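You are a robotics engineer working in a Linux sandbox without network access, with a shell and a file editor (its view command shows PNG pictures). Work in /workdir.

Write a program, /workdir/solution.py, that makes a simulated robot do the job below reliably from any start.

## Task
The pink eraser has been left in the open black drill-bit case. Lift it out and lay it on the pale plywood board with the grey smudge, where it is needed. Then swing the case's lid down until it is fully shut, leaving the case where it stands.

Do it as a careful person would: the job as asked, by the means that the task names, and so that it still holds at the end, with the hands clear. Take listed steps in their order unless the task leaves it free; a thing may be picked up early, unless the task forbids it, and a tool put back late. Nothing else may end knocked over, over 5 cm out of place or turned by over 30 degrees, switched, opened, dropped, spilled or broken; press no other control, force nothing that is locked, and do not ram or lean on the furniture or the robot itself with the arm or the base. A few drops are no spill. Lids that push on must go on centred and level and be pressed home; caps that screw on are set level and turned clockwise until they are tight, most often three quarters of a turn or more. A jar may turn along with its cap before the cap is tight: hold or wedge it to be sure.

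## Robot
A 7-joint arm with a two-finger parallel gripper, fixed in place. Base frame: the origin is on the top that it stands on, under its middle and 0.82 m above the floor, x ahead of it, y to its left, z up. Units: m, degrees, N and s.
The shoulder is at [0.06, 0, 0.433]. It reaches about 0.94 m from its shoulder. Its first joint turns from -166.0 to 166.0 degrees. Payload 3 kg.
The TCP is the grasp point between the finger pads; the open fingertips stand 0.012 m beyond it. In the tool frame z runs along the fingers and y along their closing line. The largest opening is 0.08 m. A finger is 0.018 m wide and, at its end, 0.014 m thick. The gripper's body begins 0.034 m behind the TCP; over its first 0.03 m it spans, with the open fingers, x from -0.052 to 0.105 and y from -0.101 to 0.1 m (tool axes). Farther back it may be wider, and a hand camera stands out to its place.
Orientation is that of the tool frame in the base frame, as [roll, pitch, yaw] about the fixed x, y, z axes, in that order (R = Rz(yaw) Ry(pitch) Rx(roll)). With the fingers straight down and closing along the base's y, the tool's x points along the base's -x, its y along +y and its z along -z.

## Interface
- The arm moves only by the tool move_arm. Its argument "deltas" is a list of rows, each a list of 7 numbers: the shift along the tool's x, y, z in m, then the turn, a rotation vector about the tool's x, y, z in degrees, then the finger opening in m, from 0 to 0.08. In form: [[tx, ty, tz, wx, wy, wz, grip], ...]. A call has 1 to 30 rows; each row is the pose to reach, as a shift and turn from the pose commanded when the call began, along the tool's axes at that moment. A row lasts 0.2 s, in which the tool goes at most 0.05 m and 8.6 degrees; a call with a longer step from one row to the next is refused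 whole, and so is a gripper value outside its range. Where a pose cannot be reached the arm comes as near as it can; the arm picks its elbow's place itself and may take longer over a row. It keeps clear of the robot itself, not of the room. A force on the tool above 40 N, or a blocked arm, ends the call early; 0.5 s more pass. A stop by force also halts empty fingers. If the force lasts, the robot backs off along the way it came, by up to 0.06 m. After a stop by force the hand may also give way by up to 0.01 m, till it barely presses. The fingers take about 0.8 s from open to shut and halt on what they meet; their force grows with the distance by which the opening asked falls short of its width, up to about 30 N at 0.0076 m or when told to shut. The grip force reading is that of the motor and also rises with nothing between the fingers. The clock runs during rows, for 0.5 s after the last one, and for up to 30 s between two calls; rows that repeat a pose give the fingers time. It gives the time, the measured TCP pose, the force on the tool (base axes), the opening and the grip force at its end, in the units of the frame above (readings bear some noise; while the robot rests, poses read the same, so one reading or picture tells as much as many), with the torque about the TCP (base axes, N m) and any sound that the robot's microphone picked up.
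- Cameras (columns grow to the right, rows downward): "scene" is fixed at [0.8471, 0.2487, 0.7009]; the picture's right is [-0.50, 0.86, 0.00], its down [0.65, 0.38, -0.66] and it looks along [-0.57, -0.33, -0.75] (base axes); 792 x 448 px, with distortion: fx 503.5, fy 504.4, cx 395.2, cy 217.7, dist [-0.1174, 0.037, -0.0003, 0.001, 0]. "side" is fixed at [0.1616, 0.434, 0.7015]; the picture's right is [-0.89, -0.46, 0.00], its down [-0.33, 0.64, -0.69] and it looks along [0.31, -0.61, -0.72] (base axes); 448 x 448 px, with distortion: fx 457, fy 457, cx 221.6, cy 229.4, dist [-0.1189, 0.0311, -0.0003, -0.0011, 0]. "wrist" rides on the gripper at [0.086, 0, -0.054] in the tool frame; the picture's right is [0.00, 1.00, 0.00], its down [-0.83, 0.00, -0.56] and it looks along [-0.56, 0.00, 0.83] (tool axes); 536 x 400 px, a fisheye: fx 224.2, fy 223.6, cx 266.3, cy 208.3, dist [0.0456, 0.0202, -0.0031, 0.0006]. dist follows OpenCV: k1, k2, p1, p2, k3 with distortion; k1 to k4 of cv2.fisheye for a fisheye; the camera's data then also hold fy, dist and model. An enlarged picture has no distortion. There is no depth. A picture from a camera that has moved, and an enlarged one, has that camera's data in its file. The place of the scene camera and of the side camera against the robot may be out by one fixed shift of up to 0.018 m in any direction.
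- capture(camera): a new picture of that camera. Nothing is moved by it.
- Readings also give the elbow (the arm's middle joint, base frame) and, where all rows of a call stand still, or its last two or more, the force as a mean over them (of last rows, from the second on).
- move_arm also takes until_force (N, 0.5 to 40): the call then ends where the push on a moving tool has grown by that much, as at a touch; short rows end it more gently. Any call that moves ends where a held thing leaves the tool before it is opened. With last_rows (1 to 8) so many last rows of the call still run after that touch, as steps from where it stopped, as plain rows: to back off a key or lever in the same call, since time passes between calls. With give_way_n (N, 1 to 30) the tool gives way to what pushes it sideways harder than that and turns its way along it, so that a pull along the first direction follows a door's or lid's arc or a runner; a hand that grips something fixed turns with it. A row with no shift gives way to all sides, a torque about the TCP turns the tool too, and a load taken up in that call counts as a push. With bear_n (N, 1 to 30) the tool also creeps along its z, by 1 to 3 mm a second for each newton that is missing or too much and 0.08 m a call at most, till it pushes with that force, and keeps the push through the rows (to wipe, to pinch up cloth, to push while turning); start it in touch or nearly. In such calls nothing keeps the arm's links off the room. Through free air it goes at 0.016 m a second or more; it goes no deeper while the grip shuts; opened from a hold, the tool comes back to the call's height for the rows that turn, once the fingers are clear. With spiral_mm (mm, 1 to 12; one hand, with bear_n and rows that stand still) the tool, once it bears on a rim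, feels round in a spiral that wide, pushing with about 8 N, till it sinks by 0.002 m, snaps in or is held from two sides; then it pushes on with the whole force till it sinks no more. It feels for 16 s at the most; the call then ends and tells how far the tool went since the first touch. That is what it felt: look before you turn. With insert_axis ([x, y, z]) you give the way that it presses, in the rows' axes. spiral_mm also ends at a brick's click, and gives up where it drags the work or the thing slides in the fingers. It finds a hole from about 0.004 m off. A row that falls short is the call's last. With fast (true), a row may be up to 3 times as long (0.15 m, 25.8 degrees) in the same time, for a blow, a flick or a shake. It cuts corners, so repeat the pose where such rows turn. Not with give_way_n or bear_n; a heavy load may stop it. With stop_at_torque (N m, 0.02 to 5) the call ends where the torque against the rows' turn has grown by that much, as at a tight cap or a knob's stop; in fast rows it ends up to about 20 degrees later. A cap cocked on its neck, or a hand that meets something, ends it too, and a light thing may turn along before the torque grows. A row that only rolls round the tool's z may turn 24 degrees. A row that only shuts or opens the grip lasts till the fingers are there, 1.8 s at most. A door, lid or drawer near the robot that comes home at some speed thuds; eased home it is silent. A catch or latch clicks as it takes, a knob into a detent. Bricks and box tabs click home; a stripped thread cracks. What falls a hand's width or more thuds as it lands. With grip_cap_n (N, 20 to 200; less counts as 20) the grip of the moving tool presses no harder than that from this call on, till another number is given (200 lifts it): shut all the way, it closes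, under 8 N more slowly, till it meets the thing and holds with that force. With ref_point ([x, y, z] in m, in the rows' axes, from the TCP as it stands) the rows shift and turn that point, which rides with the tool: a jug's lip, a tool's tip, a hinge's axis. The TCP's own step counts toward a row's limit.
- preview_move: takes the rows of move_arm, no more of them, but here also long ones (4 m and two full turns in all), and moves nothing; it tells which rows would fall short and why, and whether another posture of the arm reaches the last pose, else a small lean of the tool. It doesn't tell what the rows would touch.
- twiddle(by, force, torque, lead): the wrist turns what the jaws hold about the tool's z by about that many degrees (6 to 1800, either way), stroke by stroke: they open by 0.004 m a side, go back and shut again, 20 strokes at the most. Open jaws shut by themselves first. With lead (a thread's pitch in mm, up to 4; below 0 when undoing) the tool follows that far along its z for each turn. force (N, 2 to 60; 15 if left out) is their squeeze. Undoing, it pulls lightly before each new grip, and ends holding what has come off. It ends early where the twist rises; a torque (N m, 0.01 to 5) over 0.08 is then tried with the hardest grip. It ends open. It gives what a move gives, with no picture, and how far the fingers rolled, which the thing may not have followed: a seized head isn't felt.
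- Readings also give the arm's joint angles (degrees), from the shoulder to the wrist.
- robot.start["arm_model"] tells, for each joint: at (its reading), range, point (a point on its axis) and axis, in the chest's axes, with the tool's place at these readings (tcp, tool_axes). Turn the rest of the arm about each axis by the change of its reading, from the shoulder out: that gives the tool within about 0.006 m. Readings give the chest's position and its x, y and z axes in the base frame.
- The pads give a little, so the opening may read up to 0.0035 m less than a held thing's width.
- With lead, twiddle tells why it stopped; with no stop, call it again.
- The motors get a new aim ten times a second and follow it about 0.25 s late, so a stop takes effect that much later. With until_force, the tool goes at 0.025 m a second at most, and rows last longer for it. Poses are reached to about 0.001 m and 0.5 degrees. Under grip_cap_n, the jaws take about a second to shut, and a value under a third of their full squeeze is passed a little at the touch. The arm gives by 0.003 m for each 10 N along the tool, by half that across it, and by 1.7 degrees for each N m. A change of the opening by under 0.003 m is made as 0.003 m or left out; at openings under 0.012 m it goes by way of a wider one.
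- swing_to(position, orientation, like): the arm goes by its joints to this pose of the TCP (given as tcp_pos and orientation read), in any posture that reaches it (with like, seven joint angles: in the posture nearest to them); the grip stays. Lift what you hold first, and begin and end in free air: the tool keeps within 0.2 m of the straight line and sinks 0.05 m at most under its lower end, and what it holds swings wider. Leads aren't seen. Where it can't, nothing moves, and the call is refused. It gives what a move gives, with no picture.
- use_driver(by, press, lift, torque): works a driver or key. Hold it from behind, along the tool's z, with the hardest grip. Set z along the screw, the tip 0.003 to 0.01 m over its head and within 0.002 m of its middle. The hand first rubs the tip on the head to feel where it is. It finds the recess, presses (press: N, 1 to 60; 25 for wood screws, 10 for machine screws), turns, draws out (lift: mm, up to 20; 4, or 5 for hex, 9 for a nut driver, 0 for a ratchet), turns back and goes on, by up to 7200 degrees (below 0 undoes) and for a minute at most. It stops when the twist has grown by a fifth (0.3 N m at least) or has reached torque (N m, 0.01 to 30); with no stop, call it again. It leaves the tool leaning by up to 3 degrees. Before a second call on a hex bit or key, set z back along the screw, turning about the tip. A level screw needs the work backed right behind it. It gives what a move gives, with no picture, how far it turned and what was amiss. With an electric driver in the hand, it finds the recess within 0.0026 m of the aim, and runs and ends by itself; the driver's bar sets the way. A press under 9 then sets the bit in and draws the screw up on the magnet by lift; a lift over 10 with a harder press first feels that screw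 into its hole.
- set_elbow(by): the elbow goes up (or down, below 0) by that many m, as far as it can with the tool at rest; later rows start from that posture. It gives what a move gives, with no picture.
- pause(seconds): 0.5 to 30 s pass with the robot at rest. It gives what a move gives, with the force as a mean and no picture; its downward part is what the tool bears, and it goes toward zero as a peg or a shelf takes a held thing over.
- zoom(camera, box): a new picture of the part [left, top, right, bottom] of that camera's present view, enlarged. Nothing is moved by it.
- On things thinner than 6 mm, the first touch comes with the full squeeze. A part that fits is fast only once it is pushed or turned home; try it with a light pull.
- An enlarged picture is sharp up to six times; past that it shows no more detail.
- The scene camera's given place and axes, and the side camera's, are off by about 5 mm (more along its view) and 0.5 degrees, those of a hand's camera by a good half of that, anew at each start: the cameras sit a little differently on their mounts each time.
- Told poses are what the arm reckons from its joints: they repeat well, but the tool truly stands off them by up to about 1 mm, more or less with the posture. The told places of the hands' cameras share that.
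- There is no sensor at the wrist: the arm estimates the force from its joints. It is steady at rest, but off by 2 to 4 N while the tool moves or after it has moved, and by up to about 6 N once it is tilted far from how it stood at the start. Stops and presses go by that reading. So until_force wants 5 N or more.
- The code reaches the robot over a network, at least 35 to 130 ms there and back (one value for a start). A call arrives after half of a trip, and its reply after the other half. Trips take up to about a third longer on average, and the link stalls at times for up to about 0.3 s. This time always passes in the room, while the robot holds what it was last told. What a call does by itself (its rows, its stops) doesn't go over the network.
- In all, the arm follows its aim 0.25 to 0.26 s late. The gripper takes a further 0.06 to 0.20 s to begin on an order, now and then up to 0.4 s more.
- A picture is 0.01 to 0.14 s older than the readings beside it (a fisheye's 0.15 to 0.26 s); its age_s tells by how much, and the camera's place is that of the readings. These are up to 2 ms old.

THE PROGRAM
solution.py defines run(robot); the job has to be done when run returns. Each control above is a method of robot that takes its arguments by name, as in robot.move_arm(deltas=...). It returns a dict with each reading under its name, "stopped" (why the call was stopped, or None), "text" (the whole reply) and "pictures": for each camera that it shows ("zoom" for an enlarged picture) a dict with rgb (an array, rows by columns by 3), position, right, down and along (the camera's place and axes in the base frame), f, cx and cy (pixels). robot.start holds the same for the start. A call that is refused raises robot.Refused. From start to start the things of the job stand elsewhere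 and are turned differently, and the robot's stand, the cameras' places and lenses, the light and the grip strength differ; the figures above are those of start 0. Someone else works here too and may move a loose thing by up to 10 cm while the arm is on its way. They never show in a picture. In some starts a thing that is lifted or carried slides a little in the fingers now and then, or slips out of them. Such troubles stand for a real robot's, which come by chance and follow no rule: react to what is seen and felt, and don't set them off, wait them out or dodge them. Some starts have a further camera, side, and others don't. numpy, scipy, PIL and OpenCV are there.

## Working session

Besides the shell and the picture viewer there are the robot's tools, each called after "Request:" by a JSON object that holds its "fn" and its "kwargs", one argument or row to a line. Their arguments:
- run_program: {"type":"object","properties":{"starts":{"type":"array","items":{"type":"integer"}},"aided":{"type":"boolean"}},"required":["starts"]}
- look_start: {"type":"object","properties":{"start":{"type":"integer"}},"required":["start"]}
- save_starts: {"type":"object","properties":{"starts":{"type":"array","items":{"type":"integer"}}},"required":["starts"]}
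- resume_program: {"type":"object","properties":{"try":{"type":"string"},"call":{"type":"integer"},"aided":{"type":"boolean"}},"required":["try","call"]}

Start 0 reads:
time_s: 0.0
tcp_pos: [0.4711, -0.1813, 0.2623]
orientation: [180.0, 0.0, -179.9]
contact_force: [0.0, 0.0, 0.0]
wrist_torque: [0.0, 0.0, 0.0]
grip_width: 0.08
grasp_force: 0.1
joint angles: [-23.8, 0.5, -0.1, 146.9, 0.0, 32.6, -23.9]
elbow: [0.138, -0.0339, 0.748]
chest position: [-0.0, 0.0001, 0.4329]
chest axes: [[1.0, 0.0004, 0.0], [-0.0004, 1.0, 0.0], [0.0, 0.0, 1.0]]
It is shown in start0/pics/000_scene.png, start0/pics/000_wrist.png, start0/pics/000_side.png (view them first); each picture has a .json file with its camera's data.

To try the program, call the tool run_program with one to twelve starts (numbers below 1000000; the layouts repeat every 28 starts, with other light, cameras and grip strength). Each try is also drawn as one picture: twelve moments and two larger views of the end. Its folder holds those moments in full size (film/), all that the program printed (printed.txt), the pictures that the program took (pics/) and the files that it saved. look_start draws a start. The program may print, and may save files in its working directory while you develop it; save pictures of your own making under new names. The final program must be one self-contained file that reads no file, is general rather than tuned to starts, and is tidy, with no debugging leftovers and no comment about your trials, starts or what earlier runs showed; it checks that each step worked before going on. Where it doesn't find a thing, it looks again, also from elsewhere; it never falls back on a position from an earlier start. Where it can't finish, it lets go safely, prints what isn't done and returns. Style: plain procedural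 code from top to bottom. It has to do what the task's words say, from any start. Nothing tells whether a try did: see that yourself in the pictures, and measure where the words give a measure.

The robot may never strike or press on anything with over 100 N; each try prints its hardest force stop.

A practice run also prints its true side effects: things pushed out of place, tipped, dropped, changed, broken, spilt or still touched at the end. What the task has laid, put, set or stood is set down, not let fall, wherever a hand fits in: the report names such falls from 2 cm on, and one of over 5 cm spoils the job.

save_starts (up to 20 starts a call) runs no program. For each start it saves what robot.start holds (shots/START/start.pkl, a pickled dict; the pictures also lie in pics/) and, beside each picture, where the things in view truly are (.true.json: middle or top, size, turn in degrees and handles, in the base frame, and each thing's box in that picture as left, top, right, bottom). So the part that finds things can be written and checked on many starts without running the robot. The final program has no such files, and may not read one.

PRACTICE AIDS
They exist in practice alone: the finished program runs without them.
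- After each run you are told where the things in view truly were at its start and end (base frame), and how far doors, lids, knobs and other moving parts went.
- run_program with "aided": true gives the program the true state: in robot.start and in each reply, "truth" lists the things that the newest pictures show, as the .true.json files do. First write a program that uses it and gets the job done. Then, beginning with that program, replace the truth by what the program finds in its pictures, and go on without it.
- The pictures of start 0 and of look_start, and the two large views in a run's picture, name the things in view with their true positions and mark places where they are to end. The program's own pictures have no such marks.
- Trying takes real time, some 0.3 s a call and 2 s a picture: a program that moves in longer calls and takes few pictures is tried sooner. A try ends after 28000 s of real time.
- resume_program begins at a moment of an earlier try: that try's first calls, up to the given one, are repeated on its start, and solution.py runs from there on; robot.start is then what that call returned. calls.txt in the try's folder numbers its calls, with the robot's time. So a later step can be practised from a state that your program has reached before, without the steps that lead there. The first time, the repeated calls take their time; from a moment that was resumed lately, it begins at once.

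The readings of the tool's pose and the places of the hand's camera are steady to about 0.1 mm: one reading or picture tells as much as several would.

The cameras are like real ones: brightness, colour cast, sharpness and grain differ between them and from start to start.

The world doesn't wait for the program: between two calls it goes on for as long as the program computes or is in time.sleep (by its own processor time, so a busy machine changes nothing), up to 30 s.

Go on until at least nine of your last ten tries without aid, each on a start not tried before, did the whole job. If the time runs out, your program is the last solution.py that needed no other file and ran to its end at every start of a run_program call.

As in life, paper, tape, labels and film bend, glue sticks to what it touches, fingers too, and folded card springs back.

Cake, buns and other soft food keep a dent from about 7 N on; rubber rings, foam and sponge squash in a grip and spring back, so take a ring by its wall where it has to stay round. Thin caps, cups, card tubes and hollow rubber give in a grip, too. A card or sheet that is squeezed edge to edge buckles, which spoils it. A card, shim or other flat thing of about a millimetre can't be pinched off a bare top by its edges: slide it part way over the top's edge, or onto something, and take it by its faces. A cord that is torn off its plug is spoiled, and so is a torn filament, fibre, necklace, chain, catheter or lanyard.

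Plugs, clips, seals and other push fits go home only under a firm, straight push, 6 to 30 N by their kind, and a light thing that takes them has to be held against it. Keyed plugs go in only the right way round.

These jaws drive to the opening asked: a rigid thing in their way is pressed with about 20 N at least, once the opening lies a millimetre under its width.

```bash
cd /workdir; ls -laR . | head -50; cat start0/pics/*.json; nproc; python3 -c "import cv2, scipy, numpy, sys; print(cv2.__version__, scipy.__version__, numpy.__version__, sys.version)"
```

```text
.:
total 16
drwxr-xr-x  4 agent agent 4096 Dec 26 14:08 .
drwxr-xr-x 22 root  root  4096 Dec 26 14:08 ..
drwxr-xr-x  2 agent agent 4096 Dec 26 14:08 pics
drwxr-xr-x  3 agent agent 4096 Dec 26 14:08 start0

./pics:
total 8
drwxr-xr-x 2 agent agent 4096 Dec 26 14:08 .
drwxr-xr-x 4 agent agent 4096 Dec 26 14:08 ..

./start0:
total 12
drwxr-xr-x 3 agent agent 4096 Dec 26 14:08 .
drwxr-xr-x 4 agent agent 4096 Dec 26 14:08 ..
drwxr-xr-x 2 agent agent 4096 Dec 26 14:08 pics

./start0/pics:
total 1084
drwxr-xr-x 2 agent agent   4096 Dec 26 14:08 .
drwxr-xr-x 3 agent agent   4096 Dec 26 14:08 ..
-rw-r--r-- 1 agent agent    274 Jan  1  1970 000_scene.json
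-rw-r--r-- 1 agent agent 510665 Jan  1  1970 000_scene.png
-rw-r--r-- 1 agent agent    278 Jan  1  1970 000_side.json
-rw-r--r-- 1 agent agent 277142 Jan  1  1970 000_side.png
-rw-r--r-- 1 agent agent    271 Jan  1  1970 000_wrist.json
-rw-r--r-- 1 agent agent 297814 Jan  1  1970 000_wrist.png
{"position": [0.8471, 0.2487, 0.7009], "right": [-0.5023, 0.8647, 0.0], "down": [0.6503, 0.3778, -0.6591], "along": [-0.5699, -0.3311, -0.752], "f": 503.5, "cx": 395.2, "cy": 217.7, "fy": 504.4, "dist": [-0.1174, 0.037, -0.0003, 0.001, 0], "model": "radial", "age_s": 0.069}{"position": [0.1616, 0.434, 0.7015], "right": [-0.8898, -0.4563, 0.0], "down": [-0.3302, 0.6439, -0.6902], "along": [0.3149, -0.6141, -0.7237], "f": 457.0, "cx": 221.6, "cy": 229.4, "fy": 457.0, "dist": [-0.1189, 0.0311, -0.0003, -0.0011, 0], "model": "radial", "age_s": 0.095}{"position": [0.3846, -0.1815, 0.3169], "right": [-0.0023, 1.0, 0.001], "down": [0.8288, 0.0013, 0.5595], "along": [0.5595, 0.0021, -0.8288], "f": 224.2, "cx": 266.3, "cy": 208.3, "fy": 223.6, "dist": [0.0456, 0.0202, -0.0031, 0.0006], "model": "fisheye", "age_s": 0.207}2
4.12.0 1.16.1 2.3.5 3.13.15 (main, Aug  5 2026, 12:25:43) [GCC 15.3.0]
```

View /workdir/start0/pics/000_scene.png

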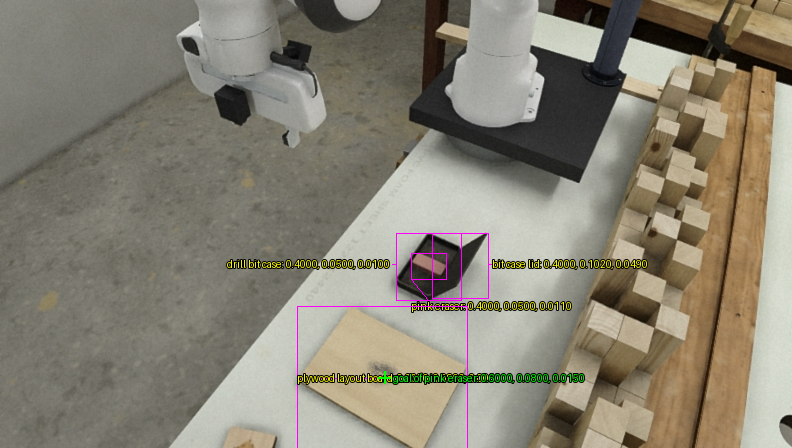

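View /workdir/start0/pics/000_wrist.png

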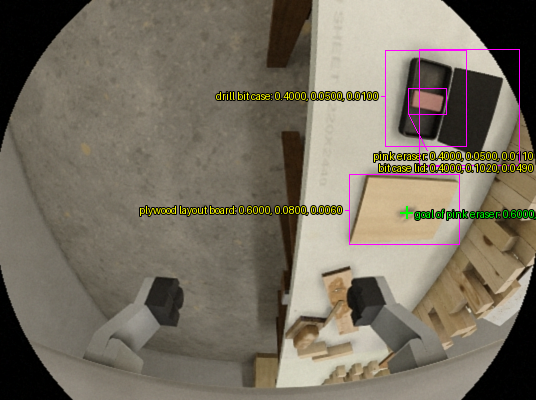

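View /workdir/start0/pics/000_side.png

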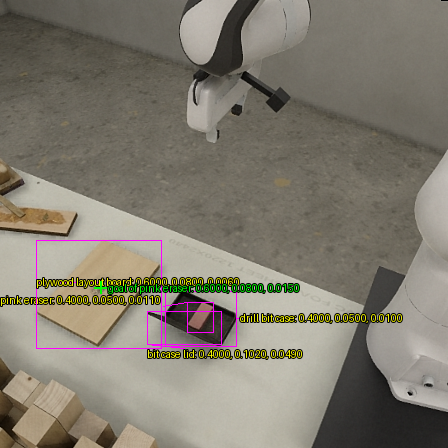

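Request:
{"fn": "save_starts", "kwargs": {
  "starts": [0,1,2,3,4,5,6,7,8,9,10,11,12,13,14,15,16,17,18,19]
}}

```text
shots/0: start.pkl, pics/000_scene.true.json, pics/000_wrist.true.json, pics/000_side.true.json
shots/1: start.pkl, pics/000_scene.true.json, pics/000_wrist.true.json, pics/000_side.true.json
shots/2: start.pkl, pics/000_scene.true.json, pics/000_wrist.true.json, pics/000_side.true.json
shots/3: start.pkl, pics/000_scene.true.json, pics/000_wrist.true.json, pics/000_side.true.json
shots/4: start.pkl, pics/000_scene.true.json, pics/000_wrist.true.json, pics/000_side.true.json
shots/5: start.pkl, pics/000_scene.true.json, pics/000_wrist.true.json, pics/000_side.true.json
shots/6: start.pkl, pics/000_scene.true.json, pics/000_wrist.true.json, pics/000_side.true.json
shots/7: start.pkl, pics/000_scene.true.json, pics/000_wrist.true.json, pics/000_side.true.json
shots/8: start.pkl, pics/000_scene.true.json, pics/000_wrist.true.json, pics/000_side.true.json
shots/9: start.pkl, pics/000_scene.true.json, pics/000_wrist.true.json, pics/000_side.true.json
shots/10: start.pkl, pics/000_scene.true.json, pics/000_wrist.true.json, pics/000_side.true.json
shots/11: start.pkl, pics/000_scene.true.json, pics/000_wrist.true.json, pics/000_side.true.json
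shots/12: start.pkl, pics/000_scene.true.json, pics/000_wrist.true.json, pics/000_side.true.json
shots/13: start.pkl, pics/000_scene.true.json, pics/000_wrist.true.json, pics/000_side.true.json
shots/14: start.pkl, pics/000_scene.true.json, pics/000_wrist.true.json, pics/000_side.true.json
shots/15: start.pkl, pics/000_scene.true.json, pics/000_wrist.true.json, pics/000_side.true.json
shots/16: start.pkl, pics/000_scene.true.json, pics/000_wrist.true.json, pics/000_side.true.json
shots/17: start.pkl, pics/000_scene.true.json, pics/000_wrist.true.json, pics/000_side.true.json
shots/18: start.pkl, pics/000_scene.true.json, pics/000_wrist.true.json, pics/000_side.true.json
shots/19: start.pkl, pics/000_scene.true.json, pics/000_wrist.true.json, pics/000_side.true.json
```

```bash
cd /workdir; cat shots/0/pics/000_scene.true.json; echo; cat shots/1/pics/000_scene.true.json; echo; python3 -c "
import pickle
s=pickle.load(open('shots/0/start.pkl','rb'))
for k,v in s.items():
    if k=='pictures':
        for c,p in v.items(): print(c,{a:(b if a!='rgb' else b.shape) for a,b in p.items()})
    else: print(k,repr(v))
"; ls shots/*/pics | head -40
```

```text
{"time_s": 0.0, "things": [{"name": "pink eraser", "centre": [0.4, 0.05, 0.011], "size": [0.055, 0.024, 0.014], "yaw": 90.0, "tilt": 0, "foot_top_z": [0.004, 0.018], "box": [411, 253, 446, 279]}, {"name": "plywood layout board", "centre": [0.6, 0.08, 0.006], "size": [0.2, 0.14, 0.012], "yaw": 90.0, "tilt": 0, "foot_top_z": [0.0, 0.012], "box": [297, 306, 467, 454]}, {"name": "bit case lid", "centre": [0.4, 0.102, 0.049], "handles": [[0.4, 0.119, 0.079]], "moves": "turns", "axis": [-1.0, 0.0, 0.0], "pivot": [0.4, 0.083, 0.02], "now": 120.2, "shut_open": [0.0, 120.0], "box": [432, 233, 488, 298]}, {"name": "drill bit case", "centre":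 [0.4, 0.05, 0.01], "size": [0.115, 0.066, 0.019], "yaw": 0.0, "tilt": 0, "foot_top_z": [0.0, 0.019], "box": [396, 233, 461, 300]}]}
{"time_s": 0.0, "things": [{"name": "pink eraser", "centre": [0.4, 0.0, 0.011], "size": [0.055, 0.024, 0.014], "yaw": 90.0, "tilt": 0, "foot_top_z": [0.004, 0.018], "box": [409, 254, 447, 277]}, {"name": "plywood layout board", "centre": [0.6, 0.03, 0.006], "size": [0.2, 0.14, 0.012], "yaw": 90.0, "tilt": 0, "foot_top_z": [0.0, 0.012], "box": [295, 304, 482, 437]}, {"name": "bit case lid", "centre": [0.4, 0.052, 0.049], "handles": [[0.4, 0.069, 0.079]], "moves": "turns", "axis": [-1.0, 0.0, 0.0], "pivot": [0.4, 0.033, 0.02], "now": 120.2, "shut_open": [0.0, 120.0], "box": [435, 221, 486, 290]}, {"name": "drill bit case", "centre": [0.4, 0.0, 0.01], "size": [0.115, 0.066, 0.019], "yaw": 0.0, "tilt": 0, "foot_top_z": [0.0, 0.019], "box": [395, 237, 458, 296]}]}
stopped None
text 'time_s: 0.0\ntcp_pos: [0.4711, -0.1813, 0.2623]\norientation: [180.0, 0.0, -179.9]\ncontact_force: [0.0, 0.0, 0.0]\nwrist_torque: [0.0, 0.0, 0.0]\ngrip_width: 0.08\ngrasp_force: 0.1\njoint angles: [-23.8, 0.5, -0.1, 146.9, 0.0, 32.6, -23.9]\nelbow: [0.138, -0.0339, 0.748]\nchest position: [-0.0, 0.0001, 0.4329]\nchest axes: [[1.0, 0.0004, 0.0], [-0.0004, 1.0, 0.0], [0.0, 0.0, 1.0]]'
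time_s 0.0
tcp_pos [0.4711, -0.1813, 0.2623]
orientation [180.0, 0.0, -179.9]
contact_force [0.0, 0.0, 0.0]
wrist_torque [0.0, 0.0, 0.0]
grip_width 0.08
grasp_force 0.1
joint angles [-23.8, 0.5, -0.1, 146.9, 0.0, 32.6, -23.9]
elbow [0.138, -0.0339, 0.748]
chest position [-0.0, 0.0001, 0.4329]
chest axes [[1.0, 0.0004, 0.0], [-0.0004, 1.0, 0.0], [0.0, 0.0, 1.0]]
scene {'position': array([0.8471, 0.2487, 0.7009]), 'right': array([-0.5023,  0.8647,  0.    ]), 'down': array([ 0.6503,  0.3778, -0.6591]), 'along': array([-0.5699, -0.3311, -0.752 ]), 'f': 503.5, 'cx': 395.2, 'cy': 217.7, 'fy': 504.4, 'dist': array([-0.1174,  0.037 , -0.0003,  0.001 ,  0.    ]), 'model': 'radial', 'age_s': 0.069, 'rgb': (448, 792, 3)}
wrist {'position': array([ 0.3846, -0.1815,  0.3169]), 'right': array([-0.0023,  1.    ,  0.001 ]), 'down': array([0.8288, 0.0013, 0.5595]), 'along': array([ 0.5595,  0.0021, -0.8288]), 'f': 224.2, 'cx': 266.3, 'cy': 208.3, 'fy': 223.6, 'dist': array([ 0.0456,  0.0202, -0.0031,  0.0006]), 'model': 'fisheye', 'age_s': 0.207, 'rgb': (400, 536, 3)}
side {'position': array([0.1616, 0.434 , 0.7015]), 'right': array([-0.8898, -0.4563,  0.    ]), 'down': array([-0.3302,  0.6439, -0.6902]), 'along': array([ 0.3149, -0.6141, -0.7237]), 'f': 457.0, 'cx': 221.6, 'cy': 229.4, 'fy': 457.0, 'dist': array([-0.1189,  0.0311, -0.0003, -0.0011,  0.    ]), 'model': 'radial', 'age_s': 0.095, 'rgb': (448, 448, 3)}
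arm_model {'at': [-23.75, 0.46, -0.09, 146.93, 0.02, 32.65, -23.92], 'range': [[-164.0, 164.0], [-99.0, 99.0], [-164.0, 164.0], [6.0, 174.0], [-164.0, 164.0], [-33.0, 179.0], [-209.0, 119.0]], 'point': [[0.06, 0.0, 0.0], [0.06, 0.0, 0.0], [0.0623, -0.001, 0.316], [0.1378, -0.0344, 0.3154], [0.3906, -0.1461, 0.0364], [0.3906, -0.1461, 0.0364], [0.4711, -0.1817, -0.0707]], 'axis': [[0.0, 0.0, 1.0], [0.4028, 0.9153, 0.0], [0.0073, -0.0032, 1.0], [0.4042, 0.9147, 0.0], [0.493, -0.2179, -0.8423], [0.4045, 0.9145, 0.0002], [-0.0005, 0.0004, -1.0]], 'slides': [False, False, False, False, False, False, False], 'tcp': [0.471, -0.1816, -0.1707], 'tool_axes': [[-1.0, -0.001, 0.0005], [-0.001, 1.0, 0.0004], [-0.0005, 0.0004, -1.0]]}
shots/0/pics:
000_scene.json
000_scene.png
000_scene.true.json
000_side.json
000_side.png
000_side.true.json
000_wrist.json
000_wrist.png
000_wrist.true.json

shots/1/pics:
000_scene.json
000_scene.png
000_scene.true.json
000_side.json
000_side.png
000_side.true.json
000_wrist.json
000_wrist.png
000_wrist.true.json

shots/10/pics:
000_scene.json
000_scene.png
000_scene.true.json
000_side.json
000_side.png
000_side.true.json
000_wrist.json
000_wrist.png
000_wrist.true.json

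shots/11/pics:
000_scene.json
000_scene.png
000_scene.true.json
000_side.json
000_side.png
000_side.true.json
```

Request:
{"fn": "save_starts", "kwargs": {
  "starts": [20,21,22,23,24,25,26,27,28,29,30,31,32,33,34,35,36,37,38,39]
}}

```text
shots/20: start.pkl, pics/000_scene.true.json, pics/000_wrist.true.json, pics/000_side.true.json
shots/21: start.pkl, pics/000_scene.true.json, pics/000_wrist.true.json, pics/000_side.true.json
shots/22: start.pkl, pics/000_scene.true.json, pics/000_wrist.true.json, pics/000_side.true.json
shots/23: start.pkl, pics/000_scene.true.json, pics/000_wrist.true.json, pics/000_side.true.json
shots/24: start.pkl, pics/000_scene.true.json, pics/000_wrist.true.json, pics/000_side.true.json
shots/25: start.pkl, pics/000_scene.true.json, pics/000_wrist.true.json, pics/000_side.true.json
shots/26: start.pkl, pics/000_scene.true.json, pics/000_wrist.true.json, pics/000_side.true.json
shots/27: start.pkl, pics/000_scene.true.json, pics/000_wrist.true.json, pics/000_side.true.json
shots/28: start.pkl, pics/000_scene.true.json, pics/000_wrist.true.json, pics/000_side.true.json
shots/29: start.pkl, pics/000_scene.true.json, pics/000_wrist.true.json, pics/000_side.true.json
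shots/30: start.pkl, pics/000_scene.true.json, pics/000_wrist.true.json, pics/000_side.true.json
shots/31: start.pkl, pics/000_scene.true.json, pics/000_wrist.true.json, pics/000_side.true.json
shots/32: start.pkl, pics/000_scene.true.json, pics/000_wrist.true.json, pics/000_side.true.json
shots/33: start.pkl, pics/000_scene.true.json, pics/000_wrist.true.json, pics/000_side.true.json
shots/34: start.pkl, pics/000_scene.true.json, pics/000_wrist.true.json, pics/000_side.true.json
shots/35: start.pkl, pics/000_scene.true.json, pics/000_wrist.true.json, pics/000_side.true.json
shots/36: start.pkl, pics/000_scene.true.json, pics/000_wrist.true.json, pics/000_side.true.json
shots/37: start.pkl, pics/000_scene.true.json, pics/000_wrist.true.json, pics/000_side.true.json
shots/38: start.pkl, pics/000_scene.true.json, pics/000_wrist.true.json, pics/000_side.true.json
shots/39: start.pkl, pics/000_scene.true.json, pics/000_wrist.true.json, pics/000_side.true.json
```

```bash
cd /workdir; cat > tab.py <<'E'
import pickle,json,sys,glob,os
for i in sorted(int(x) for x in os.listdir('shots')):
    s=pickle.load(open(f'shots/{i}/start.pkl','rb'))
    t={}
    for f in glob.glob(f'shots/{i}/pics/*.true.json'):
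        for x in json.load(open(f))['things']: t[x['name']]=x
    e=t['pink eraser'];b=t['plywood layout board'];l=t['bit case lid'];c=t['drill bit case']
    print(i,list(s['pictures']),s['tcp_pos'],s['orientation'],len(t))
    print('   E',e['centre'],e['size'],e['yaw'],'B',b['centre'],b['size'],b['yaw'])
    print('   C',c['centre'],c['size'],c['yaw'],'L',l['pivot'],l['axis'],l['now'],l['shut_open'],l['handles'])
E
python3 tab.py
```

```text
0 ['scene', 'wrist', 'side'] [0.4711, -0.1813, 0.2623] [180.0, 0.0, -179.9] 4
   E [0.4, 0.05, 0.011] [0.055, 0.024, 0.014] 90.0 B [0.6, 0.08, 0.006] [0.2, 0.14, 0.012] 90.0
   C [0.4, 0.05, 0.01] [0.115, 0.066, 0.019] 0.0 L [0.4, 0.083, 0.02] [-1.0, 0.0, 0.0] 120.2 [0.0, 120.0] [[0.4, 0.119, 0.079]]
1 ['scene', 'wrist', 'side'] [0.5031, -0.1851, 0.2808] [-180.0, 0.1, -180.0] 4
   E [0.4, 0.0, 0.011] [0.055, 0.024, 0.014] 90.0 B [0.6, 0.03, 0.006] [0.2, 0.14, 0.012] 90.0
   C [0.4, 0.0, 0.01] [0.115, 0.066, 0.019] 0.0 L [0.4, 0.033, 0.02] [-1.0, 0.0, 0.0] 120.2 [0.0, 120.0] [[0.4, 0.069, 0.079]]
2 ['scene', 'wrist', 'side'] [0.5137, 0.2202, 0.2694] [-180.0, 0.0, 180.0] 7
   E [0.4, 0.05, 0.011] [0.055, 0.024, 0.014] 90.0 B [0.6, 0.08, 0.006] [0.2, 0.14, 0.012] 90.0
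   C [0.4, 0.05, 0.01] [0.115, 0.066, 0.019] 0.0 L [0.4, 0.083, 0.02] [-1.0, 0.0, 0.0] 120.2 [0.0, 120.0] [[0.4, 0.119, 0.079]]
3 ['scene', 'wrist', 'side'] [0.4978, 0.076, 0.2743] [180.0, 0.0, 180.0] 7
   E [0.4, 0.05, 0.011] [0.055, 0.024, 0.014] 90.0 B [0.6, 0.08, 0.006] [0.2, 0.14, 0.012] 90.0
   C [0.4, 0.05, 0.01] [0.115, 0.066, 0.019] 0.0 L [0.4, 0.083, 0.02] [-1.0, 0.0, 0.0] 120.2 [0.0, 120.0] [[0.4, 0.119, 0.079]]
4 ['scene', 'wrist', 'side'] [0.3157, 0.3885, 0.2566] [-179.9, 0.0, 179.9] 6
   E [0.5, 0.05, 0.011] [0.055, 0.024, 0.014] 90.0 B [0.7, 0.08, 0.006] [0.2, 0.14, 0.012] 90.0
   C [0.5, 0.05, 0.01] [0.115, 0.066, 0.019] 0.0 L [0.5, 0.083, 0.02] [-1.0, 0.0, 0.0] 120.2 [0.0, 120.0] [[0.5, 0.119, 0.079]]
5 ['scene', 'wrist', 'side'] [0.3446, 0.2805, 0.3176] [-179.9, -0.1, 180.0] 6
   E [0.35, 0.05, 0.011] [0.055, 0.024, 0.014] 90.0 B [0.55, 0.08, 0.006] [0.2, 0.14, 0.012] 90.0
   C [0.35, 0.05, 0.01] [0.115, 0.066, 0.019] 0.0 L [0.35, 0.083, 0.02] [-1.0, 0.0, 0.0] 120.2 [0.0, 120.0] [[0.35, 0.119, 0.079]]
6 ['scene', 'wrist', 'side'] [0.459, -0.1564, 0.3037] [-180.0, 0.0, 180.0] 4
   E [0.45, 0.0, 0.011] [0.055, 0.024, 0.014] 90.0 B [0.65, 0.03, 0.006] [0.2, 0.14, 0.012] 90.0
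   C [0.45, 0.0, 0.01] [0.115, 0.066, 0.019] 0.0 L [0.45, 0.033, 0.02] [-1.0, 0.0, 0.0] 120.2 [0.0, 120.0] [[0.45, 0.069, 0.079]]
7 ['scene', 'wrist', 'side'] [0.2854, 0.3392, 0.3207] [-180.0, 0.0, -179.9] 6
   E [0.35, 0.05, 0.011] [0.055, 0.024, 0.014] 90.0 B [0.55, 0.08, 0.006] [0.2, 0.14, 0.012] 90.0
   C [0.35, 0.05, 0.01] [0.115, 0.066, 0.019] 0.0 L [0.35, 0.083, 0.02] [-1.0, 0.0, 0.0] 120.2 [0.0, 120.0] [[0.35, 0.119, 0.079]]
8 ['scene', 'wrist', 'side'] [0.4828, -0.0464, 0.2922] [180.0, 0.2, 180.0] 7
   E [0.4, 0.0, 0.011] [0.055, 0.024, 0.014] 90.0 B [0.6, 0.03, 0.006] [0.2, 0.14, 0.012] 90.0
   C [0.4, 0.0, 0.01] [0.115, 0.066, 0.019] 0.0 L [0.4, 0.033, 0.02] [-1.0, 0.0, 0.0] 120.2 [0.0, 120.0] [[0.4, 0.069, 0.079]]
9 ['scene', 'wrist', 'side'] [0.5388, -0.1508, 0.2465] [-180.0, -0.1, -180.0] 4
   E [0.4, 0.05, 0.011] [0.055, 0.024, 0.014] 90.0 B [0.6, 0.08, 0.006] [0.2, 0.14, 0.012] 90.0
   C [0.4, 0.05, 0.01] [0.115, 0.066, 0.019] 0.0 L [0.4, 0.083, 0.02] [-1.0, 0.0, 0.0] 120.2 [0.0, 120.0] [[0.4, 0.119, 0.079]]
10 ['scene', 'wrist', 'side'] [0.5071, 0.2367, 0.2384] [180.0, 0.0, -179.9] 7
   E [0.5, 0.0, 0.011] [0.055, 0.024, 0.014] 90.0 B [0.7, 0.03, 0.006] [0.2, 0.14, 0.012] 90.0
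   C [0.5, 0.0, 0.01] [0.115, 0.066, 0.019] 0.0 L [0.5, 0.033, 0.02] [-1.0, 0.0, 0.0] 120.2 [0.0, 120.0] [[0.5, 0.069, 0.079]]
11 ['scene', 'wrist', 'side'] [0.4174, 0.2476, 0.226] [180.0, 0.0, 180.0] 7
   E [0.4, 0.05, 0.011] [0.055, 0.024, 0.014] 90.0 B [0.6, 0.08, 0.006] [0.2, 0.14, 0.012] 90.0
   C [0.4, 0.05, 0.01] [0.115, 0.066, 0.019] 0.0 L [0.4, 0.083, 0.02] [-1.0, 0.0, 0.0] 120.2 [0.0, 120.0] [[0.4, 0.119, 0.079]]
12 ['scene', 'wrist', 'side'] [0.4398, 0.3249, 0.2117] [-180.0, 0.0, 180.0] 6
   E [0.5, 0.05, 0.011] [0.055, 0.024, 0.014] 90.0 B [0.7, 0.08, 0.006] [0.2, 0.14, 0.012] 90.0
   C [0.5, 0.05, 0.01] [0.115, 0.066, 0.019] 0.0 L [0.5, 0.083, 0.02] [-1.0, 0.0, 0.0] 120.2 [0.0, 120.0] [[0.5, 0.119, 0.079]]
13 ['scene', 'wrist', 'side'] [0.4106, -0.2988, 0.2615] [180.0, 0.0, -180.0] 4
   E [0.3, 0.0, 0.011] [0.055, 0.024, 0.014] 90.0 B [0.5, 0.03, 0.006] [0.2, 0.14, 0.012] 90.0
   C [0.3, 0.0, 0.01] [0.115, 0.066, 0.019] 0.0 L [0.3, 0.033, 0.02] [-1.0, 0.0, 0.0] 120.2 [0.0, 120.0] [[0.3, 0.069, 0.079]]
14 ['scene', 'wrist', 'side'] [0.4362, 0.166, 0.2316] [180.0, -0.1, 180.0] 7
   E [0.45, 0.05, 0.011] [0.055, 0.024, 0.014] 90.0 B [0.65, 0.08, 0.006] [0.2, 0.14, 0.012] 90.0
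   C [0.45, 0.05, 0.01] [0.115, 0.066, 0.019] 0.0 L [0.45, 0.083, 0.02] [-1.0, 0.0, 0.0] 120.2 [0.0, 120.0] [[0.45, 0.119, 0.079]]
15 ['scene', 'wrist', 'side'] [0.4161, 0.3121, 0.2368] [180.0, 0.0, 180.0] 7
   E [0.35, 0.05, 0.011] [0.055, 0.024, 0.014] 90.0 B [0.55, 0.08, 0.006] [0.2, 0.14, 0.012] 90.0
   C [0.35, 0.05, 0.01] [0.115, 0.066, 0.019] 0.0 L [0.35, 0.083, 0.02] [-1.0, 0.0, 0.0] 120.2 [0.0, 120.0] [[0.35, 0.119, 0.079]]
16 ['scene', 'wrist', 'side'] [0.4683, -0.1277, 0.3191] [180.0, 0.0, 180.0] 4
   E [0.35, 0.05, 0.011] [0.055, 0.024, 0.014] 90.0 B [0.55, 0.08, 0.006] [0.2, 0.14, 0.012] 90.0
   C [0.35, 0.05, 0.01] [0.115, 0.066, 0.019] 0.0 L [0.35, 0.083, 0.02] [-1.0, 0.0, 0.0] 120.2 [0.0, 120.0] [[0.35, 0.119, 0.079]]
17 ['scene', 'wrist', 'side'] [0.5461, 0.1246, 0.2634] [-180.0, 0.1, 179.9] 7
   E [0.45, 0.05, 0.011] [0.055, 0.024, 0.014] 90.0 B [0.65, 0.08, 0.006] [0.2, 0.14, 0.012] 90.0
   C [0.45, 0.05, 0.01] [0.115, 0.066, 0.019] 0.0 L [0.45, 0.083, 0.02] [-1.0, 0.0, 0.0] 120.2 [0.0, 120.0] [[0.45, 0.119, 0.079]]
18 ['scene', 'wrist', 'side'] [0.3057, 0.3406, 0.2988] [180.0, 0.0, -179.9] 6
   E [0.35, 0.05, 0.011] [0.055, 0.024, 0.014] 90.0 B [0.55, 0.08, 0.006] [0.2, 0.14, 0.012] 90.0
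   C [0.35, 0.05, 0.01] [0.115, 0.066, 0.019] 0.0 L [0.35, 0.083, 0.02] [-1.0, 0.0, 0.0] 120.2 [0.0, 120.0] [[0.35, 0.119, 0.079]]
19 ['scene', 'wrist', 'side'] [0.3881, 0.2904, 0.2652] [-180.0, 0.1, -180.0] 7
   E [0.35, 0.0, 0.011] [0.055, 0.024, 0.014] 90.0 B [0.55, 0.03, 0.006] [0.2, 0.14, 0.012] 90.0
   C [0.35, 0.0, 0.01] [0.115, 0.066, 0.019] 0.0 L [0.35, 0.033, 0.02] [-1.0, 0.0, 0.0] 120.2 [0.0, 120.0] [[0.35, 0.069, 0.079]]
20 ['scene', 'wrist', 'side'] [0.499, -0.069, 0.2414] [-180.0, 0.0, 180.0] 7
   E [0.35, 0.0, 0.011] [0.055, 0.024, 0.014] 90.0 B [0.55, 0.03, 0.006] [0.2, 0.14, 0.012] 90.0
   C [0.35, 0.0, 0.01] [0.115, 0.066, 0.019] 0.0 L [0.35, 0.033, 0.02] [-1.0, 0.0, 0.0] 120.2 [0.0, 120.0] [[0.35, 0.069, 0.079]]
21 ['scene', 'wrist', 'side'] [0.4013, 0.2717, 0.2392] [180.0, 0.0, -179.9] 6
   E [0.45, 0.05, 0.011] [0.055, 0.024, 0.014] 90.0 B [0.65, 0.08, 0.006] [0.2, 0.14, 0.012] 90.0
   C [0.45, 0.05, 0.01] [0.115, 0.066, 0.019] 0.0 L [0.45, 0.083, 0.02] [-1.0, 0.0, 0.0] 120.2 [0.0, 120.0] [[0.45, 0.119, 0.079]]
22 ['scene', 'wrist', 'side'] [0.6328, 0.226, 0.2819] [180.0, 0.0, 180.0] 6
   E [0.35, 0.05, 0.011] [0.055, 0.024, 0.014] 90.0 B [0.55, 0.08, 0.006] [0.2, 0.14, 0.012] 90.0
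   C [0.35, 0.05, 0.01] [0.115, 0.066, 0.019] 0.0 L [0.35, 0.083, 0.02] [-1.0, 0.0, 0.0] 120.2 [0.0, 120.0] [[0.35, 0.119, 0.079]]
23 ['scene', 'wrist', 'side'] [0.3804, -0.2073, 0.2779] [180.0, 0.0, 180.0] 4
   E [0.45, 0.05, 0.011] [0.055, 0.024, 0.014] 90.0 B [0.65, 0.08, 0.006] [0.2, 0.14, 0.012] 90.0
   C [0.45, 0.05, 0.01] [0.115, 0.066, 0.019] 0.0 L [0.45, 0.083, 0.02] [-1.0, 0.0, 0.0] 120.2 [0.0, 120.0] [[0.45, 0.119, 0.079]]
24 ['scene', 'wrist', 'side'] [0.4777, -0.0826, 0.2903] [180.0, 0.0, -180.0] 4
   E [0.45, 0.05, 0.011] [0.055, 0.024, 0.014] 90.0 B [0.65, 0.08, 0.006] [0.2, 0.14, 0.012] 90.0
   C [0.45, 0.05, 0.01] [0.115, 0.066, 0.019] 0.0 L [0.45, 0.083, 0.02] [-1.0, 0.0, 0.0] 120.2 [0.0, 120.0] [[0.45, 0.119, 0.079]]
25 ['scene', 'wrist', 'side'] [0.339, 0.3229, 0.23] [-180.0, 0.0, -179.9] 7
   E [0.3, 0.0, 0.011] [0.055, 0.024, 0.014] 90.0 B [0.5, 0.03, 0.006] [0.2, 0.14, 0.012] 90.0
   C [0.3, 0.0, 0.01] [0.115, 0.066, 0.019] 0.0 L [0.3, 0.033, 0.02] [-1.0, 0.0, 0.0] 120.2 [0.0, 120.0] [[0.3, 0.069, 0.079]]
26 ['scene', 'wrist', 'side'] [0.6339, 0.2224, 0.2413] [-180.0, 0.0, -180.0] 6
   E [0.35, 0.0, 0.011] [0.055, 0.024, 0.014] 90.0 B [0.55, 0.03, 0.006] [0.2, 0.14, 0.012] 90.0
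   C [0.35, 0.0, 0.01] [0.115, 0.066, 0.019] 0.0 L [0.35, 0.033, 0.02] [-1.0, 0.0, 0.0] 120.2 [0.0, 120.0] [[0.35, 0.069, 0.079]]
27 ['scene', 'wrist', 'side'] [0.4526, 0.1758, 0.3055] [180.0, 0.0, -179.9] 7
   E [0.5, 0.05, 0.011] [0.055, 0.024, 0.014] 90.0 B [0.7, 0.08, 0.006] [0.2, 0.14, 0.012] 90.0
   C [0.5, 0.05, 0.01] [0.115, 0.066, 0.019] 0.0 L [0.5, 0.083, 0.02] [-1.0, 0.0, 0.0] 120.2 [0.0, 120.0] [[0.5, 0.119, 0.079]]
28 ['scene', 'wrist', 'side'] [0.4279, 0.2282, 0.2379] [180.0, 0.0, -180.0] 7
   E [0.4, 0.05, 0.011] [0.055, 0.024, 0.014] 90.0 B [0.6, 0.08, 0.006] [0.2, 0.14, 0.012] 90.0
   C [0.4, 0.05, 0.01] [0.115, 0.066, 0.019] 0.0 L [0.4, 0.083, 0.02] [-1.0, 0.0, 0.0] 120.2 [0.0, 120.0] [[0.4, 0.119, 0.079]]
29 ['scene', 'wrist', 'side'] [0.4061, -0.2737, 0.2788] [180.0, 0.0, -179.9] 4
   E [0.4, 0.0, 0.011] [0.055, 0.024, 0.014] 90.0 B [0.6, 0.03, 0.006] [0.2, 0.14, 0.012] 90.0
   C [0.4, 0.0, 0.01] [0.115, 0.066, 0.019] 0.0 L [0.4, 0.033, 0.02] [-1.0, 0.0, 0.0] 120.2 [0.0, 120.0] [[0.4, 0.069, 0.079]]
30 ['scene', 'wrist', 'side'] [0.5287, -0.1785, 0.2619] [-180.0, 0.0, 180.0] 4
   E [0.4, 0.05, 0.011] [0.055, 0.024, 0.014] 90.0 B [0.6, 0.08, 0.006] [0.2, 0.14, 0.012] 90.0
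   C [0.4, 0.05, 0.01] [0.115, 0.066, 0.019] 0.0 L [0.4, 0.083, 0.02] [-1.0, 0.0, 0.0] 120.2 [0.0, 120.0] [[0.4, 0.119, 0.079]]
31 ['scene', 'wrist', 'side'] [0.5457, 0.1248, 0.2133] [-179.9, 0.1, -179.9] 7
   E [0.4, 0.05, 0.011] [0.055, 0.024, 0.014] 90.0 B [0.6, 0.08, 0.006] [0.2, 0.14, 0.012] 90.0
   C [0.4, 0.05, 0.01] [0.115, 0.066, 0.019] 0.0 L [0.4, 0.083, 0.02] [-1.0, 0.0, 0.0] 120.2 [0.0, 120.0] [[0.4, 0.119, 0.079]]
32 ['scene', 'wrist', 'side'] [0.3181, 0.3017, 0.2993] [179.9, 0.0, -180.0] 6
   E [0.5, 0.05, 0.011] [0.055, 0.024, 0.014] 90.0 B [0.7, 0.08, 0.006] [0.2, 0.14, 0.012] 90.0
   C [0.5, 0.05, 0.01] [0.115, 0.066, 0.019] 0.0 L [0.5, 0.083, 0.02] [-1.0, 0.0, 0.0] 120.2 [0.0, 120.0] [[0.5, 0.119, 0.079]]
33 ['scene', 'wrist', 'side'] [0.4665, -0.1321, 0.2916] [180.0, -0.1, 180.0] 4
   E [0.35, 0.05, 0.011] [0.055, 0.024, 0.014] 90.0 B [0.55, 0.08, 0.006] [0.2, 0.14, 0.012] 90.0
   C [0.35, 0.05, 0.01] [0.115, 0.066, 0.019] 0.0 L [0.35, 0.083, 0.02] [-1.0, 0.0, 0.0] 120.2 [0.0, 120.0] [[0.35, 0.119, 0.079]]
34 ['scene', 'wrist', 'side'] [0.3809, 0.3011, 0.2338] [-180.0, 0.0, -179.9] 6
   E [0.45, 0.0, 0.011] [0.055, 0.024, 0.014] 90.0 B [0.65, 0.03, 0.006] [0.2, 0.14, 0.012] 90.0
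   C [0.45, 0.0, 0.01] [0.115, 0.066, 0.019] 0.0 L [0.45, 0.033, 0.02] [-1.0, 0.0, 0.0] 120.2 [0.0, 120.0] [[0.45, 0.069, 0.079]]
35 ['scene', 'wrist', 'side'] [0.4753, -0.0717, 0.2823] [180.0, 0.0, -180.0] 5
   E [0.35, 0.05, 0.011] [0.055, 0.024, 0.014] 90.0 B [0.55, 0.08, 0.006] [0.2, 0.14, 0.012] 90.0
   C [0.35, 0.05, 0.01] [0.115, 0.066, 0.019] 0.0 L [0.35, 0.083, 0.02] [-1.0, 0.0, 0.0] 120.2 [0.0, 120.0] [[0.35, 0.119, 0.079]]
36 ['scene', 'wrist', 'side'] [0.3927, -0.3089, 0.2488] [179.9, 0.0, 180.0] 4
   E [0.4, 0.0, 0.011] [0.055, 0.024, 0.014] 90.0 B [0.6, 0.03, 0.006] [0.2, 0.14, 0.012] 90.0
   C [0.4, 0.0, 0.01] [0.115, 0.066, 0.019] 0.0 L [0.4, 0.033, 0.02] [-1.0, 0.0, 0.0] 120.2 [0.0, 120.0] [[0.4, 0.069, 0.079]]
37 ['scene', 'wrist', 'side'] [0.4296, 0.1067, 0.2537] [180.0, 0.0, -179.8] 7
   E [0.4, 0.05, 0.011] [0.055, 0.024, 0.014] 90.0 B [0.6, 0.08, 0.006] [0.2, 0.14, 0.012] 90.0
   C [0.4, 0.05, 0.01] [0.115, 0.066, 0.019] 0.0 L [0.4, 0.083, 0.02] [-1.0, 0.0, 0.0] 120.2 [0.0, 120.0] [[0.4, 0.119, 0.079]]
38 ['scene', 'wrist', 'side'] [0.4152, 0.3476, 0.2587] [180.0, 0.0, 179.9] 6
   E [0.5, 0.0, 0.011] [0.055, 0.024, 0.014] 90.0 B [0.7, 0.03, 0.006] [0.2, 0.14, 0.012] 90.0
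   C [0.5, 0.0, 0.01] [0.115, 0.066, 0.019] 0.0 L [0.5, 0.033, 0.02] [-1.0, 0.0, 0.0] 120.2 [0.0, 120.0] [[0.5, 0.069, 0.079]]
39 ['scene', 'wrist', 'side'] [0.5549, 0.0738, 0.2279] [-180.0, 0.0, -179.9] 7
   E [0.4, 0.05, 0.011] [0.055, 0.024, 0.014] 90.0 B [0.6, 0.08, 0.006] [0.2, 0.14, 0.012] 90.0
   C [0.4, 0.05, 0.01] [0.115, 0.066, 0.019] 0.0 L [0.4, 0.083, 0.02] [-1.0, 0.0, 0.0] 120.2 [0.0, 120.0] [[0.4, 0.119, 0.079]]
```

```bash
cd /workdir; mkdir -p v; python3 -c "
import cv2,numpy as np,json,glob
for cam,w,cols in (('scene',396,5),('wrist',400,5),('side',280,7)):
    ims=[]
    for i in range(20):
        im=cv2.imread(f'shots/{i}/pics/000_{cam}.png')
        im=cv2.resize(im,(w,int(w*(448/792 if cam=='scene' else 400/536 if cam=='wrist' else 1))),interpolation=cv2.INTER_AREA)
        cv2.putText(im,str(i),(4,18),0,0.6,(0,255,255),2)
        ims.append(im)
    while len(ims)%cols: ims.append(ims[0]*0)
    cv2.imwrite(f'v/m_{cam}.png',np.vstack([np.hstack(ims[r:r+cols]) for r in range(0,len(ims),cols)]))
for x in json.load(open('shots/2/pics/000_wrist.true.json'))['things']: print(x)
"
```

```text
{'name': 'pink eraser', 'centre': [0.4, 0.05, 0.011], 'size': [0.055, 0.024, 0.014], 'yaw': 90.0, 'tilt': 0, 'foot_top_z': [0.004, 0.018], 'box': [118, 50, 163, 77]}
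{'name': 'plywood layout board', 'centre': [0.6, 0.08, 0.006], 'size': [0.2, 0.14, 0.012], 'yaw': 90.0, 'tilt': 0, 'foot_top_z': [0.0, 0.012], 'box': [118, 143, 245, 223]}
{'name': 'bit case lid', 'centre': [0.4, 0.102, 0.049], 'handles': [[0.4, 0.119, 0.079]], 'moves': 'turns', 'axis': [-1.0, 0.0, 0.0], 'pivot': [0.4, 0.083, 0.02], 'now': 120.2, 'shut_open': [0.0, 120.0], 'box': [137, -7, 194, 109]}
{'name': 'drill bit case', 'centre': [0.4, 0.05, 0.01], 'size': [0.115, 0.066, 0.019], 'yaw': 0.0, 'tilt': 0, 'foot_top_z': [0.0, 0.019], 'box': [94, 11, 181, 113]}
{'name': 'tall pine block', 'centre': [0.456, 0.319, 0.076], 'size': [0.038, 0.039, 0.152], 'yaw': 90.0, 'tilt': 0, 'foot_top_z': [0.0, 0.152], 'box': [321, 79, 419, 143]}
{'name': 'medium pine block', 'centre': [0.496, 0.319, 0.051], 'size': [0.038, 0.039, 0.102], 'yaw': 90.0, 'tilt': 0, 'foot_top_z': [0.0, 0.102], 'box': [319, 108, 378, 161]}
{'name': 'medium pine block', 'centre': [0.536, 0.319, 0.051], 'size': [0.038, 0.039, 0.102], 'yaw': 90.0, 'tilt': 0, 'foot_top_z': [0.0, 0.102], 'box': [317, 134, 372, 191]}
{'name': 'tall pine block', 'centre': [0.456, 0.358, 0.076], 'size': [0.038, 0.039, 0.152], 'yaw': 90.0, 'tilt': 0, 'foot_top_z': [0.0, 0.152], 'box': [383, 87, 454, 148]}
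{'name': 'tall pine block', 'centre': [0.576, 0.358, 0.076], 'size': [0.038, 0.039, 0.152], 'yaw': 90.0, 'tilt': 0, 'foot_top_z': [0.0, 0.152], 'box': [346, 173, 411, 246]}
{'name': 'tall pine block', 'centre': [0.616, 0.357, 0.076], 'size': [0.038, 0.039, 0.152], 'yaw': 90.0, 'tilt': 0, 'foot_top_z': [0.0, 0.152], 'box': [345, 197, 400, 269]}
{'name': 'medium pine block', 'centre': [0.417, 0.319, 0.051], 'size': [0.038, 0.039, 0.102], 'yaw': 90.0, 'tilt': 0, 'foot_top_z': [0.0, 0.102], 'box': [321, 40, 397, 91]}
{'name': 'tall pine block', 'centre': [0.655, 0.319, 0.076], 'size': [0.038, 0.038, 0.152], 'yaw': 90.0, 'tilt': 0, 'foot_top_z': [0.0, 0.152], 'box': [309, 202, 363, 289]}
{'name': 'medium pine block', 'centre': [0.616, 0.319, 0.051], 'size': [0.038, 0.039, 0.102], 'yaw': 90.0, 'tilt': 0, 'foot_top_z': [0.0, 0.102], 'box': [312, 182, 357, 241]}
{'name': 'short pine block', 'centre': [0.576, 0.319, 0.025], 'size': [0.038, 0.039, 0.051], 'yaw': 90.0, 'tilt': 0, 'foot_top_z': [0.0, 0.051], 'box': [315, 159, 347, 198]}
{'name': 'tall pine block', 'centre': [0.377, 0.357, 0.076], 'size': [0.038, 0.039, 0.152], 'yaw': 90.0, 'tilt': 0, 'foot_top_z': [0.0, 0.152], 'box': [352, -21, 488, 84]}
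{'name': 'tall pine block', 'centre': [0.417, 0.396, 0.076], 'size': [0.038, 0.039, 0.152], 'yaw': 90.0, 'tilt': 0, 'foot_top_z': [0.0, 0.152], 'box': [382, 38, 498, 117]}
```

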